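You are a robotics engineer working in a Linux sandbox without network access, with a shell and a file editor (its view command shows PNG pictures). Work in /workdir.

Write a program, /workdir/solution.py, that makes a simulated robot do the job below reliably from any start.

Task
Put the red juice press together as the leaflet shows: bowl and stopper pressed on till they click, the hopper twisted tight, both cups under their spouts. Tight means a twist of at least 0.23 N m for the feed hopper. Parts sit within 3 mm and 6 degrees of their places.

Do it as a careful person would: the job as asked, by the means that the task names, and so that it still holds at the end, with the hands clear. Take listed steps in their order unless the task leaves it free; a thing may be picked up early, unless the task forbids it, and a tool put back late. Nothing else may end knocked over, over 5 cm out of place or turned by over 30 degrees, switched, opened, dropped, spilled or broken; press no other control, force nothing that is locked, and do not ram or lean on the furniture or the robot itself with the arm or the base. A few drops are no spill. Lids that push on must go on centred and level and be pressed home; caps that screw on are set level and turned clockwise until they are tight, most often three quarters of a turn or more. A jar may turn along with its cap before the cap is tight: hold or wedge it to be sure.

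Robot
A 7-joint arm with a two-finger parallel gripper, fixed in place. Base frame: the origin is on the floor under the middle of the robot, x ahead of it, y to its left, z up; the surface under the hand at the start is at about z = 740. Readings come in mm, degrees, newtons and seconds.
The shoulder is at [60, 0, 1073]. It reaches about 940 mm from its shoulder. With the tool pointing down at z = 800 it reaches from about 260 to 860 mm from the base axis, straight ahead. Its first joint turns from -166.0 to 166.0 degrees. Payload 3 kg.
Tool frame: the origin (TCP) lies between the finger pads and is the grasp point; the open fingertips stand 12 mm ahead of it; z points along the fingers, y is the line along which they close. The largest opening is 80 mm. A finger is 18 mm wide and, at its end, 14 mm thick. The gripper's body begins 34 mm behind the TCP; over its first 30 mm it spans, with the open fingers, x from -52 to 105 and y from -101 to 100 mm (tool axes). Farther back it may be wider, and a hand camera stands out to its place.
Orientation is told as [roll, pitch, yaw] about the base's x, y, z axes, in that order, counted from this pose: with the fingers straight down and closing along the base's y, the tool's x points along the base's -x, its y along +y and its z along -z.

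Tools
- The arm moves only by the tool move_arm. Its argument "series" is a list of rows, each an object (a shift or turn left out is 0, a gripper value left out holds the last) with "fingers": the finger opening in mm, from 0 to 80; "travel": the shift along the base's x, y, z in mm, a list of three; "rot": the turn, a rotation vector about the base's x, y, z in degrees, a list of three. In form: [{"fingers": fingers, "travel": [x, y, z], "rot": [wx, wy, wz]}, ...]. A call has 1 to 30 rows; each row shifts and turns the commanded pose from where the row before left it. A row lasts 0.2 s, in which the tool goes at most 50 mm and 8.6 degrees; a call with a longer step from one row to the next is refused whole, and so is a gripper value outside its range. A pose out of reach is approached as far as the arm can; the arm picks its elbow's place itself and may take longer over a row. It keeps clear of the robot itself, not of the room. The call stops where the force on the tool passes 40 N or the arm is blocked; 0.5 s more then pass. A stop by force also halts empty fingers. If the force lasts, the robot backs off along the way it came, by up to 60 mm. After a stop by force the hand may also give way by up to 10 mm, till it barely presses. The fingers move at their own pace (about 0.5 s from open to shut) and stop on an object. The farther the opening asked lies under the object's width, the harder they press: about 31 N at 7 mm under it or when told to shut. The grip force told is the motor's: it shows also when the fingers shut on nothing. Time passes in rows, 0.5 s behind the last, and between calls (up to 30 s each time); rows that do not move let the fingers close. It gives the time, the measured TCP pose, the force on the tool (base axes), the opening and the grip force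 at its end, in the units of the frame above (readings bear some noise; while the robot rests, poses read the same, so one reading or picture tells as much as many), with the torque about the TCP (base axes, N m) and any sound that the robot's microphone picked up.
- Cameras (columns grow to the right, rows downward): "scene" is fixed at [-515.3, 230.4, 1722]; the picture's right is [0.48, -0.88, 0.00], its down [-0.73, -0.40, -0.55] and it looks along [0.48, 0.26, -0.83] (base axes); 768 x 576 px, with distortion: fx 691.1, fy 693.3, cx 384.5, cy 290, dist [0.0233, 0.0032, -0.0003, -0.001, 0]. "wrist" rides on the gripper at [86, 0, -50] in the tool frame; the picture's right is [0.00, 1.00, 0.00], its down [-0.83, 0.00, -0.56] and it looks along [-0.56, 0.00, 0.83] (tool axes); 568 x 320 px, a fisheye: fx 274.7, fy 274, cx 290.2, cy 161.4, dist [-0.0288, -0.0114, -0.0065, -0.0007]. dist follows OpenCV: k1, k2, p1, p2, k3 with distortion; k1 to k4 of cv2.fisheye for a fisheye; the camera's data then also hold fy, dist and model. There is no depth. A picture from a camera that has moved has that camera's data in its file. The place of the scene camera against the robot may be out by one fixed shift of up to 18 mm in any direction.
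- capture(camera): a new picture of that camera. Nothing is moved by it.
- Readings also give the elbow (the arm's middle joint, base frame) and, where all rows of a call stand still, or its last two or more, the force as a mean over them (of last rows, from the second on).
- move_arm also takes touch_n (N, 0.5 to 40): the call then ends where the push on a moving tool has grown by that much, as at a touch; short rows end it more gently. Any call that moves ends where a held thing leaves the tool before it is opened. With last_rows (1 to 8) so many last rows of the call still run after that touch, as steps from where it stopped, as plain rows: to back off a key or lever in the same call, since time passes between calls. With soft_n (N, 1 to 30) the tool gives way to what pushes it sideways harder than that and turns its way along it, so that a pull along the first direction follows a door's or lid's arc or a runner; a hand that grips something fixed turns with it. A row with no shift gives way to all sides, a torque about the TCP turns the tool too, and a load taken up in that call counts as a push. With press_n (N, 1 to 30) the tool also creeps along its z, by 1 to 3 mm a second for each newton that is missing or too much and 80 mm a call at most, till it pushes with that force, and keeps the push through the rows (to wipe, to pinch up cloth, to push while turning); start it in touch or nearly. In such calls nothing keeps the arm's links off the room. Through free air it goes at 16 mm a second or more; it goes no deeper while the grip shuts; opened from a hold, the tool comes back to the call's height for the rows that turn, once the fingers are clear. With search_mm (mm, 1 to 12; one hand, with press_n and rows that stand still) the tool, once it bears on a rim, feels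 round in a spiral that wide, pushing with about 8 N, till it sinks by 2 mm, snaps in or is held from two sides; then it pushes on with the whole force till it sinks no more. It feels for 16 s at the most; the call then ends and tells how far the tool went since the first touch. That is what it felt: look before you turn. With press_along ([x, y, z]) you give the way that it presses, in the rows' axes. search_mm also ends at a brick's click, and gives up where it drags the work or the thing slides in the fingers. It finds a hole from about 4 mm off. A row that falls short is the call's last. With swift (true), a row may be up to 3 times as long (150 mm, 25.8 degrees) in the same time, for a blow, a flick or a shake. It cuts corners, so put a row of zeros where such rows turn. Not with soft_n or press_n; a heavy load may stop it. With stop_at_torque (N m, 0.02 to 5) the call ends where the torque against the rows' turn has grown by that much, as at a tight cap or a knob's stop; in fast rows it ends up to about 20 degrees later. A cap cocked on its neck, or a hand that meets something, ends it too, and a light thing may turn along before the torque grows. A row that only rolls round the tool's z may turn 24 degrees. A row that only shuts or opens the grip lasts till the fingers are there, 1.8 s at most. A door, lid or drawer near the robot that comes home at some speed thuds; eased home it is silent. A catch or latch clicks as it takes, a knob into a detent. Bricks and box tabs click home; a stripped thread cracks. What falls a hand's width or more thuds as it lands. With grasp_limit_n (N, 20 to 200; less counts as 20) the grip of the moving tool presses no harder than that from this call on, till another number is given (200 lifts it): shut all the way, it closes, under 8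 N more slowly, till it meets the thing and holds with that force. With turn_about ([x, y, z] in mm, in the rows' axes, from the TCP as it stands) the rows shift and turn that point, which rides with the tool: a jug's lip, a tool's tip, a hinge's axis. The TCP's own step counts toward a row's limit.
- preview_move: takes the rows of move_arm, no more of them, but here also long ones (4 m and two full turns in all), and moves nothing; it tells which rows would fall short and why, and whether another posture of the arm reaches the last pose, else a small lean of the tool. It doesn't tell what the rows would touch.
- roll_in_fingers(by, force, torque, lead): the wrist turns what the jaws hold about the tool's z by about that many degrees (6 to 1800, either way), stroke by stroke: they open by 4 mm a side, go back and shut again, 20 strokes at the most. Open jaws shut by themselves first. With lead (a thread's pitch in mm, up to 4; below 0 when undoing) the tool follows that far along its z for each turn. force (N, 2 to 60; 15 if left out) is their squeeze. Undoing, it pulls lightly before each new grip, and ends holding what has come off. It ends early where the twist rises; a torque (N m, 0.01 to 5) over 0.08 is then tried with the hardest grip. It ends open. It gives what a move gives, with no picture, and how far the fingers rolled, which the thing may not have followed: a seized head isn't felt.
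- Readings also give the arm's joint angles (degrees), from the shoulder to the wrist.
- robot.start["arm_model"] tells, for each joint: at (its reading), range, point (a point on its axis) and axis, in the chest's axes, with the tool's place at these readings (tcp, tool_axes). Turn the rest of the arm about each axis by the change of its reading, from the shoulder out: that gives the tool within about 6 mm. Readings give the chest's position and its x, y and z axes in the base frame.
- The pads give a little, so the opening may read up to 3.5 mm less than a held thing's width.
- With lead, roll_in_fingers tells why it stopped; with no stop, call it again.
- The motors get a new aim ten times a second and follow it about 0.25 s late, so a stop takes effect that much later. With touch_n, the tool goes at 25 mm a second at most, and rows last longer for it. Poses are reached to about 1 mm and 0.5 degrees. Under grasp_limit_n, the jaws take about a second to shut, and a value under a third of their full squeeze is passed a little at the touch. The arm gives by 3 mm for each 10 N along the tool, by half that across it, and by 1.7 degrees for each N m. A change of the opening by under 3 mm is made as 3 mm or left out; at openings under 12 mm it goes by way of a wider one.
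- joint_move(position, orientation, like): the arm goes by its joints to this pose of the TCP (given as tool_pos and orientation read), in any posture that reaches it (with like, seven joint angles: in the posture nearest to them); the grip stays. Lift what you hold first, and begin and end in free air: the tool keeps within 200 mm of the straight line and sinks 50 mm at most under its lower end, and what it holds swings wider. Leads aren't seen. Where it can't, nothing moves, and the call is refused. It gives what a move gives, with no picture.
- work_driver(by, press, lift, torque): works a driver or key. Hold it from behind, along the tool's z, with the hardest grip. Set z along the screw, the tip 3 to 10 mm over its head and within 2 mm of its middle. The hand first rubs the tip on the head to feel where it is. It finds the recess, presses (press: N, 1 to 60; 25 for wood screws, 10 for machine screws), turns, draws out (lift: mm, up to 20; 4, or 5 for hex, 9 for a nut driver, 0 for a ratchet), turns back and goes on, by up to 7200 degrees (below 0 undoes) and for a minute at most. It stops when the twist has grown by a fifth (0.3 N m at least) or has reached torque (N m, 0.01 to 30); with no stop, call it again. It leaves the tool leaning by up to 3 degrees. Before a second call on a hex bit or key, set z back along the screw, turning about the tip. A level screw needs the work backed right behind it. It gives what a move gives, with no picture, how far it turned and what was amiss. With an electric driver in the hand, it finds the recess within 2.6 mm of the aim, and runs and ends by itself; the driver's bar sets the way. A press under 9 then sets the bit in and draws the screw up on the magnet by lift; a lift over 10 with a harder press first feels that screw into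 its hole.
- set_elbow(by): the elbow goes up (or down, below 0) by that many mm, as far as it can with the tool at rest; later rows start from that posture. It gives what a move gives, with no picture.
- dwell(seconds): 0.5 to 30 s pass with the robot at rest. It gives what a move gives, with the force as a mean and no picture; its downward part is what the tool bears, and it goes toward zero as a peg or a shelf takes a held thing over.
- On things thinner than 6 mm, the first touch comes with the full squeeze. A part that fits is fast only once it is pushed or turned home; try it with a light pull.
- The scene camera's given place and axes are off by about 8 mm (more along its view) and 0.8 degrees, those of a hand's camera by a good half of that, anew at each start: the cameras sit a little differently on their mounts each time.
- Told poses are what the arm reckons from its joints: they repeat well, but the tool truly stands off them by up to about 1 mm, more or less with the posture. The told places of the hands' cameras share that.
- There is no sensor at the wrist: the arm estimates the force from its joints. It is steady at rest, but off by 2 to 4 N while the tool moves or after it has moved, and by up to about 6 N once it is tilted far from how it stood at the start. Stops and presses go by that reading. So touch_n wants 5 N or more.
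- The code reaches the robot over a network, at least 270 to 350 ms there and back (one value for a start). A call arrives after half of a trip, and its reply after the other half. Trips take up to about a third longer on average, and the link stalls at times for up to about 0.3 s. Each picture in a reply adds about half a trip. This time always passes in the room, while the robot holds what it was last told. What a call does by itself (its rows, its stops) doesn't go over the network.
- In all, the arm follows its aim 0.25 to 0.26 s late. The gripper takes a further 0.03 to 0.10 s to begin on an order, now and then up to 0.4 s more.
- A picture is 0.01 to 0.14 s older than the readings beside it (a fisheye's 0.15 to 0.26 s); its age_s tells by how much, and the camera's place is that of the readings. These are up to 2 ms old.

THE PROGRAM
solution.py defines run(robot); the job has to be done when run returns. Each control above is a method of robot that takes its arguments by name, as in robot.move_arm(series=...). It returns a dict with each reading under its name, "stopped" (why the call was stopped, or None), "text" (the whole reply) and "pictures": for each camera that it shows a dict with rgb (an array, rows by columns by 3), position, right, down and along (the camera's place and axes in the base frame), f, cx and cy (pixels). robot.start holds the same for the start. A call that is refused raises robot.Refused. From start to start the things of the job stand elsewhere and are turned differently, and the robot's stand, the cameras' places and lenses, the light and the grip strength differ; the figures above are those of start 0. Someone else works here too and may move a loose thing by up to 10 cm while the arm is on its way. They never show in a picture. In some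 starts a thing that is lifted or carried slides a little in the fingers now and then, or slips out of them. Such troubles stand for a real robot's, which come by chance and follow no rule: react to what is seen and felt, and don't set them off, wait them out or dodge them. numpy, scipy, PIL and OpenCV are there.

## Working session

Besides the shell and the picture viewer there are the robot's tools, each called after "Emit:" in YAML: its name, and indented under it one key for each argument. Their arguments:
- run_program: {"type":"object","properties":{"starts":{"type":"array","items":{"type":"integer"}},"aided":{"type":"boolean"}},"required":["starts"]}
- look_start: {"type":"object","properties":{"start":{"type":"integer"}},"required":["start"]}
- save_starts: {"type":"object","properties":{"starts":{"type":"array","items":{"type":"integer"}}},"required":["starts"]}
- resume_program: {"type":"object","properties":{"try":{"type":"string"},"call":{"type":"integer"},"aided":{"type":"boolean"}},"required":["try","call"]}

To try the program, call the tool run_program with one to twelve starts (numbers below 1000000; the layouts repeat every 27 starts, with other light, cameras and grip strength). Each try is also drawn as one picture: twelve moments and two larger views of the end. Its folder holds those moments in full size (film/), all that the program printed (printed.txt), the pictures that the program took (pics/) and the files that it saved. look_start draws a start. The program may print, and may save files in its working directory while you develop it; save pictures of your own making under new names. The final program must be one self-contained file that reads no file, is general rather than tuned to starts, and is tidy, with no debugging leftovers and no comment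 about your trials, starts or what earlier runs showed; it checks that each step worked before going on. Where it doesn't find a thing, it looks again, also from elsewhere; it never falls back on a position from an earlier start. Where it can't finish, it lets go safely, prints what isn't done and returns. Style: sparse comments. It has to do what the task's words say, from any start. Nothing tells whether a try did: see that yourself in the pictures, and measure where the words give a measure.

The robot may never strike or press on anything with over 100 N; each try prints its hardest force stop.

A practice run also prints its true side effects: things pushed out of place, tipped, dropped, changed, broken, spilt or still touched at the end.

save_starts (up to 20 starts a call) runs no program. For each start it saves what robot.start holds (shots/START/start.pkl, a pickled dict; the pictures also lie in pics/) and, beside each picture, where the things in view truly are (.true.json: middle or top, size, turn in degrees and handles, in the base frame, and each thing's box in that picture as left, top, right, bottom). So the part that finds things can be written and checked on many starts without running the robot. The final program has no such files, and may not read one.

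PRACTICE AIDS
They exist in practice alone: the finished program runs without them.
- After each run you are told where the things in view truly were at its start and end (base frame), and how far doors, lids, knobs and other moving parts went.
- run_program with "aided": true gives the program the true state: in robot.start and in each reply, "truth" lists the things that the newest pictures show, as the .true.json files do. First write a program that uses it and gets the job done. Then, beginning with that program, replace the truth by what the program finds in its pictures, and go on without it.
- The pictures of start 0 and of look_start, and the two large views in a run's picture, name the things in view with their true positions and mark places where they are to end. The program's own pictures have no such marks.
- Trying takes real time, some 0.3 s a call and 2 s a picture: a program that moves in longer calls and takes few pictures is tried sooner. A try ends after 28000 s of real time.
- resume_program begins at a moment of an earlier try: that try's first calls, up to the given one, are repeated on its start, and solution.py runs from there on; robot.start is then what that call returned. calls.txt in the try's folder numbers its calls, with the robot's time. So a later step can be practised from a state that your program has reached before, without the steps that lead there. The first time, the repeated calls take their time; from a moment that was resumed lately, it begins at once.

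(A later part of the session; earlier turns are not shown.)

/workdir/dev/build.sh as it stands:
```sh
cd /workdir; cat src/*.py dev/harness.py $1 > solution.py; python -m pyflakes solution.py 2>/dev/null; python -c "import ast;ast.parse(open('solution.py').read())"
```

Emit:
run_program:
  starts: [354,355,356,357,358,359,360,361,362]

```text
start 354: the program ran to its end; ended at 920 s after 532 calls; force stops 0; side effects: none; picture: runs/101_start354/film.png
truly, at the start (base frame, mm): juicer motor middle [406.0, 580.0, 804.0], turned -42.0 degrees; juice cup middle [67.0, 579.0, 784.0], turned -118.0 degrees; pulp cup middle [429.0, 174.0, 782.0], turned -137.0 degrees; wiper cage middle [-6.0, 772.0, 782.0], turned -62.0 degrees; strainer basket middle [631.0, 172.0, 785.0], turned 58.0 degrees; auger middle [524.0, 334.0, 784.0], turned 106.0 degrees; pusher middle [561.0, 419.0, 788.0], turned -42.0 degrees; juicing bowl middle [232.0, 794.0, 789.0], turned 63.0 degrees; feed hopper middle [673.0, 372.0, 785.0], turned -43.0 degrees; spout stopper middle [104.0, 745.0, 759.0], turned 168.0 degrees; white draining board middle [561.0, 299.0, 744.0], turned -42.0 degrees
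truly, at the end (base frame, mm): juicer motor middle [406.0, 580.0, 804.0], turned -42.0 degrees; juice cup middle [319.0, 584.0, 788.0], turned -37.0 degrees; pulp cup middle [421.0, 494.0, 788.0], turned 134.0 degrees; pusher middle [425.0, 600.0, 968.0], turned -92.0 degrees; juicing bowl middle [416.0, 591.0, 879.0], turned -42.0 degrees; feed hopper middle [424.0, 600.0, 949.0], turned 43.0 degrees; spout stopper middle [345.0, 589.0, 868.0], turned 28.0 degrees
juice cup: it slipped out of the fingers
The juice press is assembled.

start 355: the program ran to its end; ended at 767 s after 447 calls; force stops 0; side effects: none; picture: runs/101_start355/film.png
truly, at the start (base frame, mm): juicer motor middle [534.0, -401.0, 804.0], turned -135.0 degrees; juice cup middle [571.0, -117.0, 784.0], turned 64.0 degrees; pulp cup middle [170.0, -447.0, 784.0], turned -1.0 degrees; wiper cage middle [728.0, 3.0, 782.0], turned -120.0 degrees; strainer basket middle [203.0, -554.0, 785.0], turned -138.0 degrees; auger middle [315.0, -519.0, 784.0], turned -29.0 degrees; pusher middle [444.0, -566.0, 788.0], turned 139.0 degrees; juicing bowl middle [796.0, -211.0, 789.0], turned 73.0 degrees; feed hopper middle [353.0, -743.0, 784.0], turned 128.0 degrees; spout stopper middle [687.0, -148.0, 759.0], turned 128.0 degrees; white draining board middle [292.0, -556.0, 744.0], turned -138.0 degrees
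truly, at the end (base frame, mm): juicer motor middle [534.0, -401.0, 804.0], turned -135.0 degrees; juice cup middle [543.0, -314.0, 788.0], turned -73.0 degrees; pulp cup middle [448.0, -410.0, 788.0], turned -136.0 degrees; pusher middle [553.0, -420.0, 968.0], turned 58.0 degrees; juicing bowl middle [545.0, -412.0, 879.0], turned -136.0 degrees; feed hopper middle [553.0, -421.0, 949.0], turned 101.0 degrees; spout stopper middle [546.0, -341.0, 868.0], turned 105.0 degrees
The juice press is assembled.

start 356: the program ran to its end; ended at 755 s after 448 calls; force stops 0; side effects: none; picture: runs/101_start356/film.png
truly, at the start (base frame, mm): juicer motor middle [599.0, 181.0, 804.0], turned -87.0 degrees; juice cup middle [455.0, 479.0, 784.0], turned 156.0 degrees; pulp cup middle [377.0, -17.0, 781.0], turned -140.0 degrees; wiper cage middle [513.0, 588.0, 782.0], turned -90.0 degrees; strainer basket middle [528.0, -198.0, 785.0], turned -82.0 degrees; auger middle [558.0, -51.0, 784.0], turned 104.0 degrees; pusher middle [657.0, -35.0, 788.0], turned -82.0 degrees; juicing bowl middle [654.0, 420.0, 789.0], turned 108.0 degrees; feed hopper middle [658.0, -214.0, 785.0], turned 0.0 degrees; spout stopper middle [523.0, 466.0, 759.0], turned -170.0 degrees; white draining board middle [578.0, -126.0, 744.0], turned -82.0 degrees
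truly, at the end (base frame, mm): juicer motor middle [599.0, 182.0, 804.0], turned -87.0 degrees; juice cup middle [540.0, 247.0, 788.0], turned -19.0 degrees; pulp cup middle [548.0, 111.0, 788.0], turned 125.0 degrees; pusher middle [626.0, 182.0, 968.0], turned -91.0 degrees; juicing bowl middle [615.0, 182.0, 879.0], turned -87.0 degrees; feed hopper middle [626.0, 183.0, 949.0], turned -15.0 degrees; spout stopper middle [562.0, 231.0, 868.0], turned -54.0 degrees
The juice press is assembled.

start 357: the program ran to its end; ended at 946 s after 553 calls; force stops 0; side effects: none; picture: runs/101_start357/film.png
truly, at the start (base frame, mm): juicer motor middle [393.0, 493.0, 804.0], turned -45.0 degrees; juice cup middle [98.0, 555.0, 784.0], turned 27.0 degrees; pulp cup middle [460.0, 216.0, 784.0], turned -38.0 degrees; wiper cage middle [14.0, 720.0, 782.0], turned -1.0 degrees; strainer basket middle [648.0, 224.0, 785.0], turned -157.0 degrees; auger middle [479.0, 322.0, 784.0], turned 116.0 degrees; pusher middle [582.0, 369.0, 788.0], turned 47.0 degrees; juicing bowl middle [202.0, 795.0, 789.0], turned 103.0 degrees; feed hopper middle [811.0, 299.0, 783.0], turned -87.0 degrees; spout stopper middle [210.0, 531.0, 759.0], turned 88.0 degrees
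truly, at the end (base frame, mm): juicer motor middle [393.0, 493.0, 804.0], turned -45.0 degrees; juice cup middle [307.0, 502.0, 788.0], turned 168.0 degrees; pulp cup middle [403.0, 406.0, 788.0], turned -124.0 degrees; pusher middle [411.0, 512.0, 968.0], turned -74.0 degrees; juicing bowl middle [404.0, 504.0, 879.0], turned -45.0 degrees; feed hopper middle [412.0, 512.0, 949.0], turned -92.0 degrees; spout stopper middle [333.0, 505.0, 868.0], turned 102.0 degrees
pulp cup: it slipped out of the fingers
The juice press is assembled.

start 358: the program ran to its end; ended at 878 s after 458 calls; force stops 0; side effects: none; picture: runs/101_start358/film.png
truly, at the start (base frame, mm): juicer motor middle [35.0, 555.0, 804.0], turned -7.0 degrees; juice cup middle [-264.0, 353.0, 784.0], turned -86.0 degrees; pulp cup middle [371.0, 363.0, 784.0], turned -33.0 degrees; wiper cage middle [-380.0, 421.0, 782.0], turned 57.0 degrees; strainer basket middle [506.0, 457.0, 782.0], turned -2.0 degrees; auger middle [380.0, 446.0, 784.0], turned -94.0 degrees; pusher middle [253.0, 572.0, 788.0], turned -80.0 degrees; juicing bowl middle [-344.0, 628.0, 789.0], turned 19.0 degrees; feed hopper middle [473.0, 630.0, 785.0], turned 119.0 degrees; spout stopper middle [-178.0, 457.0, 759.0], turned -66.0 degrees; teal draining board middle [-275.0, 515.0, 744.0], turned 1.0 degrees
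truly, at the end (base frame, mm): juicer motor middle [35.0, 555.0, 804.0], turned -7.0 degrees; juice cup middle [-39.0, 509.0, 788.0], turned 57.0 degrees; pulp cup middle [96.0, 493.0, 788.0], turned -59.0 degrees; pusher middle [37.0, 582.0, 968.0], turned 31.0 degrees; juicing bowl middle [36.0, 570.0, 879.0], turned -7.0 degrees; feed hopper middle [38.0, 582.0, 949.0], turned 177.0 degrees; spout stopper middle [-20.0, 527.0, 868.0], turned 117.0 degrees
The juice press is assembled.

start 359: the program ran to its end; ended at 911 s after 531 calls; force stops 0; side effects: jc juice on the floor; picture: runs/101_start359/film.png
truly, at the start (base frame, mm): juicer motor middle [465.0, 550.0, 804.0], turned 50.0 degrees; juice cup middle [81.0, 583.0, 781.0], turned -29.0 degrees; pulp cup middle [384.0, 284.0, 780.0], turned 52.0 degrees; wiper cage middle [48.0, 764.0, 782.0], turned 159.0 degrees; strainer basket middle [672.0, 217.0, 785.0], turned -135.0 degrees; auger middle [555.0, 361.0, 784.0], turned 172.0 degrees; pusher middle [638.0, 414.0, 788.0], turned -46.0 degrees; juicing bowl middle [303.0, 779.0, 789.0], turned -156.0 degrees; feed hopper middle [763.0, 356.0, 785.0], turned 91.0 degrees; spout stopper middle [214.0, 609.0, 759.0], turned 55.0 degrees
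truly, at the end (base frame, mm): juicer motor middle [530.0, 573.0, 804.0], turned 47.0 degrees; juice cup middle [264.0, 728.0, 27.0], turned -94.0 degrees; pulp cup middle [384.0, 284.0, 780.0], turned 52.0 degrees; wiper cage middle [48.0, 764.0, 782.0], turned 159.0 degrees; strainer basket middle [672.0, 217.0, 785.0], turned -135.0 degrees; auger middle [555.0, 361.0, 784.0], turned 172.0 degrees; pusher middle [638.0, 414.0, 788.0], turned -46.0 degrees; juicing bowl middle [303.0, 779.0, 789.0], turned -156.0 degrees; feed hopper middle [763.0, 356.0, 785.0], turned 91.0 degrees; spout stopper middle [214.0, 609.0, 759.0], turned 55.0 degrees; juicer leaflet middle [498.0, 920.0, 873.0], turned -37.0 degrees
juice cup: it slipped out of the fingers
juice cup: it slipped out of the fingers
juice cup: it was not found
juice cup: it was not found
juice cup: it was not found
juice cup: it was not found
juice cup: it was not found
Not done: juice cup, pulp cup, bowl, wiper cage, strainer, auger, hopper, pusher, stopper

start 360: the program ran to its end; ended at 804 s after 483 calls; force stops 0; side effects: none; picture: runs/101_start360/film.png
truly, at the start (base frame, mm): juicer motor middle [359.0, 587.0, 804.0], turned -40.0 degrees; juice cup middle [30.0, 595.0, 784.0], turned 111.0 degrees; pulp cup middle [347.0, 361.0, 784.0], turned -25.0 degrees; wiper cage middle [16.0, 756.0, 782.0], turned 83.0 degrees; strainer basket middle [538.0, 188.0, 785.0], turned 6.0 degrees; auger middle [448.0, 407.0, 784.0], turned -152.0 degrees; pusher middle [522.0, 468.0, 788.0], turned -3.0 degrees; juicing bowl middle [174.0, 844.0, 789.0], turned -66.0 degrees; feed hopper middle [718.0, 425.0, 783.0], turned 49.0 degrees; spout stopper middle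 [194.0, 693.0, 759.0], turned -81.0 degrees
truly, at the end (base frame, mm): juicer motor middle [359.0, 587.0, 804.0], turned -40.0 degrees; juice cup middle [272.0, 589.0, 788.0], turned -41.0 degrees; pulp cup middle [375.0, 502.0, 788.0], turned 154.0 degrees; pusher middle [376.0, 608.0, 968.0], turned -131.0 degrees; juicing bowl middle [369.0, 599.0, 879.0], turned -40.0 degrees; feed hopper middle [376.0, 608.0, 949.0], turned 95.0 degrees; spout stopper middle [297.0, 593.0, 868.0], turned -57.0 degrees; juicer leaflet middle [423.0, 937.0, 873.0], turned -37.0 degrees
wiper cage: it has moved
The juice press is assembled.

start 361: the program ran to its end; ended at 881 s after 519 calls; force stops 0; side effects: none; picture: runs/101_start361/film.png
truly, at the start (base frame, mm): juicer motor middle [386.0, 537.0, 804.0], turned -42.0 degrees; juice cup middle [62.0, 579.0, 784.0], turned 179.0 degrees; pulp cup middle [344.0, 265.0, 781.0], turned 34.0 degrees; wiper cage middle [69.0, 839.0, 782.0], turned -13.0 degrees; strainer basket middle [583.0, 149.0, 785.0], turned 13.0 degrees; auger middle [497.0, 337.0, 784.0], turned -50.0 degrees; pusher middle [584.0, 440.0, 788.0], turned -130.0 degrees; juicing bowl middle [254.0, 766.0, 789.0], turned 72.0 degrees; feed hopper middle [763.0, 303.0, 782.0], turned 157.0 degrees; spout stopper middle [215.0, 572.0, 751.0], turned -156.0 degrees; teal draining board middle [139.0, 721.0, 744.0], turned -46.0 degrees
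truly, at the end (base frame, mm): juicer motor middle [386.0, 537.0, 804.0], turned -42.0 degrees; juice cup middle [298.0, 541.0, 788.0], turned -18.0 degrees; pulp cup middle [400.0, 451.0, 788.0], turned -63.0 degrees; pusher middle [404.0, 556.0, 968.0], turned 23.0 degrees; juicing bowl middle [397.0, 548.0, 879.0], turned -42.0 degrees; feed hopper middle [404.0, 557.0, 949.0], turned 159.0 degrees; spout stopper middle [325.0, 546.0, 868.0], turned -128.0 degrees
bowl: it has moved
pusher: it slipped out of the fingers
The juice press is assembled.

start 362: the program ran to its end; ended at 890 s after 509 calls; force stops 0; side effects: none; picture: runs/101_start362/film.png
truly, at the start (base frame, mm): juicer motor middle [248.0, 583.0, 804.0], turned 40.0 degrees; juice cup middle [-74.0, 665.0, 784.0], turned -1.0 degrees; pulp cup middle [286.0, 262.0, 782.0], turned -101.0 degrees; wiper cage middle [-75.0, 824.0, 782.0], turned -55.0 degrees; strainer basket middle [523.0, 216.0, 785.0], turned -49.0 degrees; auger middle [359.0, 350.0, 784.0], turned 98.0 degrees; pusher middle [451.0, 500.0, 788.0], turned -101.0 degrees; juicing bowl middle [69.0, 850.0, 789.0], turned -55.0 degrees; feed hopper middle [595.0, 353.0, 785.0], turned 162.0 degrees; spout stopper middle [-16.0, 731.0, 759.0], turned 94.0 degrees; white draining board middle [460.0, 344.0, 744.0], turned -46.0 degrees
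truly, at the end (base frame, mm): juicer motor middle [248.0, 583.0, 804.0], turned 40.0 degrees; juice cup middle [232.0, 496.0, 788.0], turned -127.0 degrees; pulp cup middle [335.0, 586.0, 788.0], turned 148.0 degrees; pusher middle [231.0, 603.0, 968.0], turned -95.0 degrees; juicing bowl middle [238.0, 594.0, 879.0], turned 40.0 degrees; feed hopper middle [231.0, 603.0, 949.0], turned -84.0 degrees; spout stopper middle [232.0, 523.0, 868.0], turned 34.0 degrees
auger: it slipped out of the fingers
The juice press is assembled.
```

View /workdir/runs/101_start359/film.png

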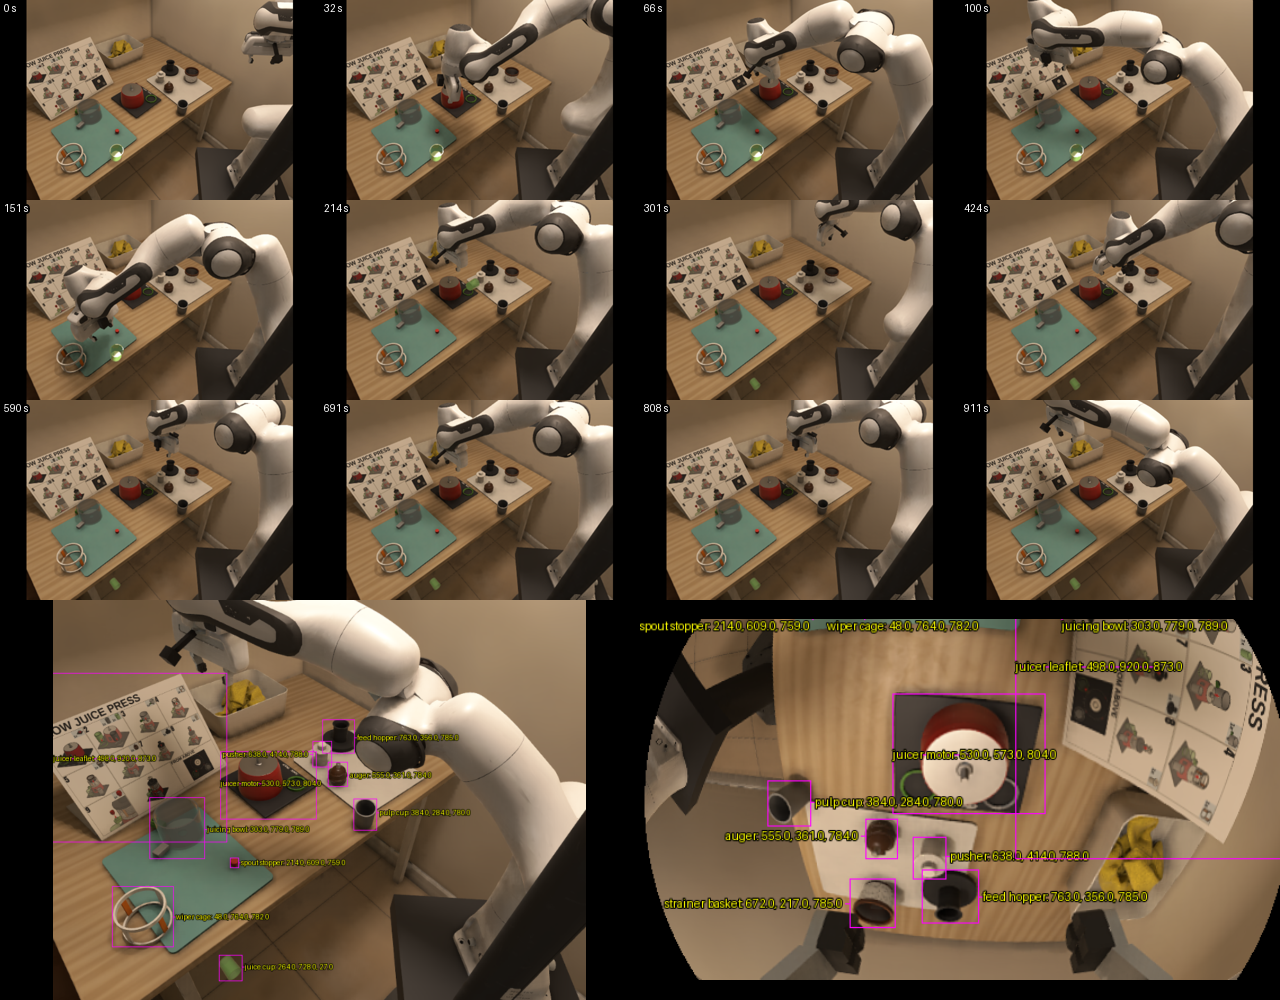

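```bash
cd /workdir; ls runs/101_start359 runs/101_start359/pics | head -80 | tr '\n' ' '; sed -n 55,150p runs/101_start359/calls.txt | cut -c1-220
```

```text
runs/101_start359: calls.txt film film.png pics printed.txt solution.py  runs/101_start359/pics: 000_scene.json 000_scene.png 000_wrist.json 000_wrist.png 001_scene.json 001_scene.png 005_wrist.json 005_wrist.png 008_wrist.json 008_wrist.png 012_wrist.json 012_wrist.png 016_wrist.json 016_wrist.png 019_wrist.json 019_wrist.png 023_wrist.json 023_wrist.png 027_wrist.json 027_wrist.png 031_wrist.json 031_wrist.png 036_wrist.json 036_wrist.png 040_wrist.json 040_wrist.png 044_wrist.json 044_wrist.png 047_wrist.json 047_wrist.png 051_wrist.json 051_wrist.png 055_wrist.json 055_wrist.png 056_scene.json 056_scene.png 059_wrist.json 059_wrist.png 063_wrist.json 063_wrist.png 066_wrist.json 066_wrist.png 070_wrist.json 070_wrist.png 074_wrist.json 074_wrist.png 077_wrist.json 077_wrist.png 082_wrist.json 082_wrist.png 085_wrist.json 085_wrist.png 089_wrist.json 089_wrist.png 093_wrist.json 093_wrist.png 096_wrist.json 096_wrist.png 100_wrist.json 100_wrist.png 103_wrist.json 103_wrist.png 107_wrist.json 107_wrist.png 111_wrist.json 111_wrist.png 115_wrist.json 115_wrist.png 118_wrist.json 118_wrist.png 125_wrist.json 55 76.5 s capture
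56 77.9 s preview_move
57 82.0 s move_arm
58 82.4 s capture
59 83.2 s preview_move
60 85.0 s move_arm
61 85.4 s capture
62 86.1 s preview_move
63 87.9 s move_arm
64 88.2 s capture
65 89.0 s preview_move
66 93.9 s move_arm
67 94.2 s capture
68 95.0 s preview_move
69 96.7 s move_arm
70 97.1 s capture
71 97.8 s preview_move
72 99.5 s move_arm
73 99.9 s capture
74 103.7 s preview_move
75 105.8 s move_arm
76 106.2 s capture
77 106.9 s preview_move
78 109.4 s move_arm
79 109.8 s capture
80 110.5 s preview_move
81 113.8 s move_arm
82 114.2 s capture
83 114.9 s preview_move
84 117.4 s move_arm
85 117.8 s capture
86 118.5 s preview_move
87 120.3 s move_arm
88 120.7 s capture
89 132.7 s preview_move
90 136.1 s move_arm
91 136.4 s capture
92 137.2 s preview_move
93 142.2 s move_arm
94 142.6 s capture
95 143.4 s preview_move
96 146.7 s move_arm
97 147.1 s capture
98 151.2 s move_arm
99 151.7 s preview_move
100 157.6 s move_arm
101 159.5 s move_arm
102 159.9 s capture
103 161.4 s move_arm
104 163.9 s move_arm
105 165.7 s move_arm
106 166.8 s move_arm
107 167.2 s capture
108 169.1 s move_arm
109 169.5 s preview_move
110 171.3 s move_arm
111 176.2 s move_arm
112 177.9 s set_elbow
113 179.8 s move_arm
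114 181.3 s move_arm
115 184.2 s dwell
116 185.6 s preview_move
117 187.1 s move_arm
118 187.5 s capture
119 188.2 s preview_move
120 191.5 s move_arm
121 191.9 s capture
122 192.6 s preview_move
123 195.9 s move_arm
124 196.4 s capture
125 198.0 s preview_move
126 201.3 s move_arm
127 201.7 s capture
128 202.4 s preview_move
129 205.8 s move_arm
130 206.1 s capture
131 206.8 s preview_move
132 210.2 s move_arm
133 210.5 s capture
134 211.2 s preview_move
135 214.5 s move_arm
136 214.9 s capture
137 219.2 s preview_move
138 221.1 s move_arm
139 221.6 s capture
140 222.2 s preview_move
141 225.5 s move_arm
142 225.9 s capture
143 226.6 s preview_move
144 229.9 s move_arm
145 231.2 s set_elbow
146 231.6 s capture
147 236.2 s move_arm
148 236.7 s preview_move
149 241.6 s move_arm
150 244.7 s move_arm
```

```bash
cd /workdir; sed -n 150,185p runs/101_start359/calls.txt | tr '\n' ';'; ls runs/101_start359/pics | grep png | sed -n 38,60p | tr '\n' ' '; python3 - <<'EOF'
import glob,cv2,numpy as np
fs=sorted(glob.glob('/workdir/runs/101_start359/pics/*_wrist.png'))
fs=[f for f in fs if 140<int(f.split('/')[-1][:3])<215][:12]
ims=[]
for f in fs:
    im=cv2.imread(f); cv2.putText(im,f.split('/')[-1][:3],(5,20),0,0.7,(0,255,255),2); ims.append(im)
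while len(ims)%3: ims.append(ims[0]*0)
cv2.imwrite('/tmp/m.png',np.vstack([np.hstack(ims[i:i+3]) for i in range(0,len(ims),3)]))
EOF
```

```text
150 244.7 s move_arm;151 245.0 s capture;152 246.5 s move_arm;153 249.0 s move_arm;154 250.8 s move_arm;155 251.9 s move_arm;156 252.2 s capture;157 254.1 s move_arm;158 254.7 s preview_move;159 256.5 s move_arm;160 262.4 s move_arm;161 263.3 s move_arm;162 264.9 s move_arm;163 266.0 s move_arm;164 268.9 s dwell;165 270.3 s preview_move;166 272.7 s move_arm;167 274.7 s set_elbow;168 275.1 s capture;169 275.8 s preview_move;170 279.2 s move_arm;171 279.6 s capture;172 280.4 s preview_move;173 283.7 s move_arm;174 284.1 s capture;175 284.8 s preview_move;176 288.2 s move_arm;177 288.6 s capture;178 293.5 s preview_move;179 296.9 s move_arm;180 297.3 s capture;181 298.0 s preview_move;182 301.3 s move_arm;183 301.7 s capture;184 302.4 s preview_move;185 305.1 s move_arm;143_wrist.png 147_wrist.png 150_wrist.png 153_wrist.png 157_wrist.png 160_wrist.png 164_wrist.png 167_wrist.png 170_wrist.png 175_wrist.png 181_wrist.png 186_wrist.png 200_wrist.png 203_wrist.png 207_wrist.png 210_wrist.png 213_wrist.png 217_wrist.png 220_wrist.png 223_wrist.png 226_wrist.png 230_wrist.png 233_wrist.png 
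```

View /tmp/m.png

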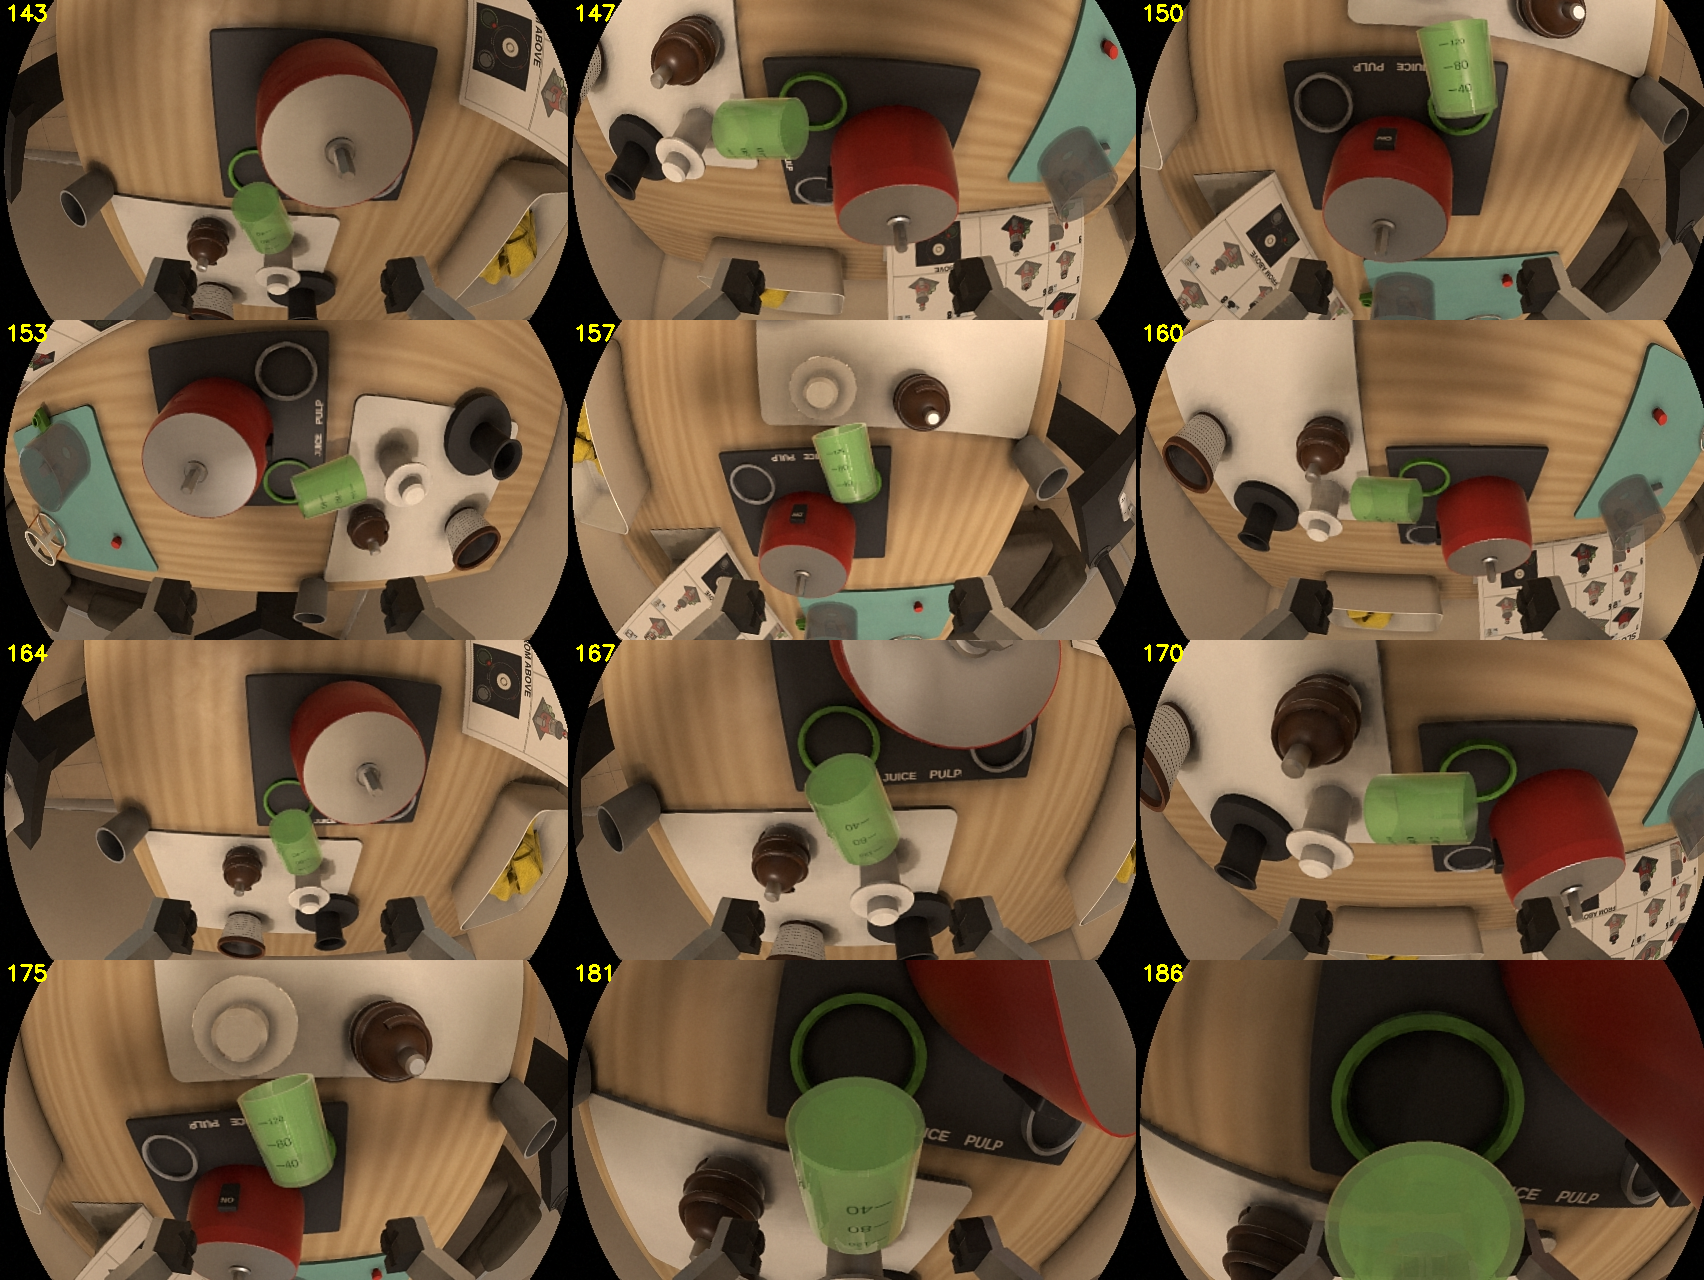

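```bash
cd /workdir; sh dev/build.sh
```

```text
(no output)
```

Emit:
run_program:
  starts: [359]
  aided: true

```text
start 359: the program ran to its end; ended at 807 s after 447 calls; force stops 0; side effects: none; picture: runs/102_start359/film.png
truly, at the start (base frame, mm): juicer motor middle [465.0, 550.0, 804.0], turned 50.0 degrees; juice cup middle [81.0, 583.0, 781.0], turned -29.0 degrees; pulp cup middle [384.0, 284.0, 780.0], turned 52.0 degrees; wiper cage middle [48.0, 764.0, 782.0], turned 159.0 degrees; strainer basket middle [672.0, 217.0, 785.0], turned -135.0 degrees; auger middle [555.0, 361.0, 784.0], turned 172.0 degrees; pusher middle [638.0, 414.0, 788.0], turned -46.0 degrees; juicing bowl middle [303.0, 779.0, 789.0], turned -156.0 degrees; feed hopper middle [763.0, 356.0, 785.0], turned 91.0 degrees; spout stopper middle [214.0, 609.0, 759.0], turned 55.0 degrees
truly, at the end (base frame, mm): juicer motor middle [465.0, 550.0, 804.0], turned 50.0 degrees; juice cup middle [464.0, 463.0, 788.0], turned -133.0 degrees; pusher middle [444.0, 568.0, 968.0], turned -40.0 degrees; juicing bowl middle [453.0, 560.0, 879.0], turned 51.0 degrees; feed hopper middle [444.0, 567.0, 949.0], turned -133.0 degrees; spout stopper middle [460.0, 489.0, 868.0], turned 15.0 degrees
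The juice press is assembled.
```

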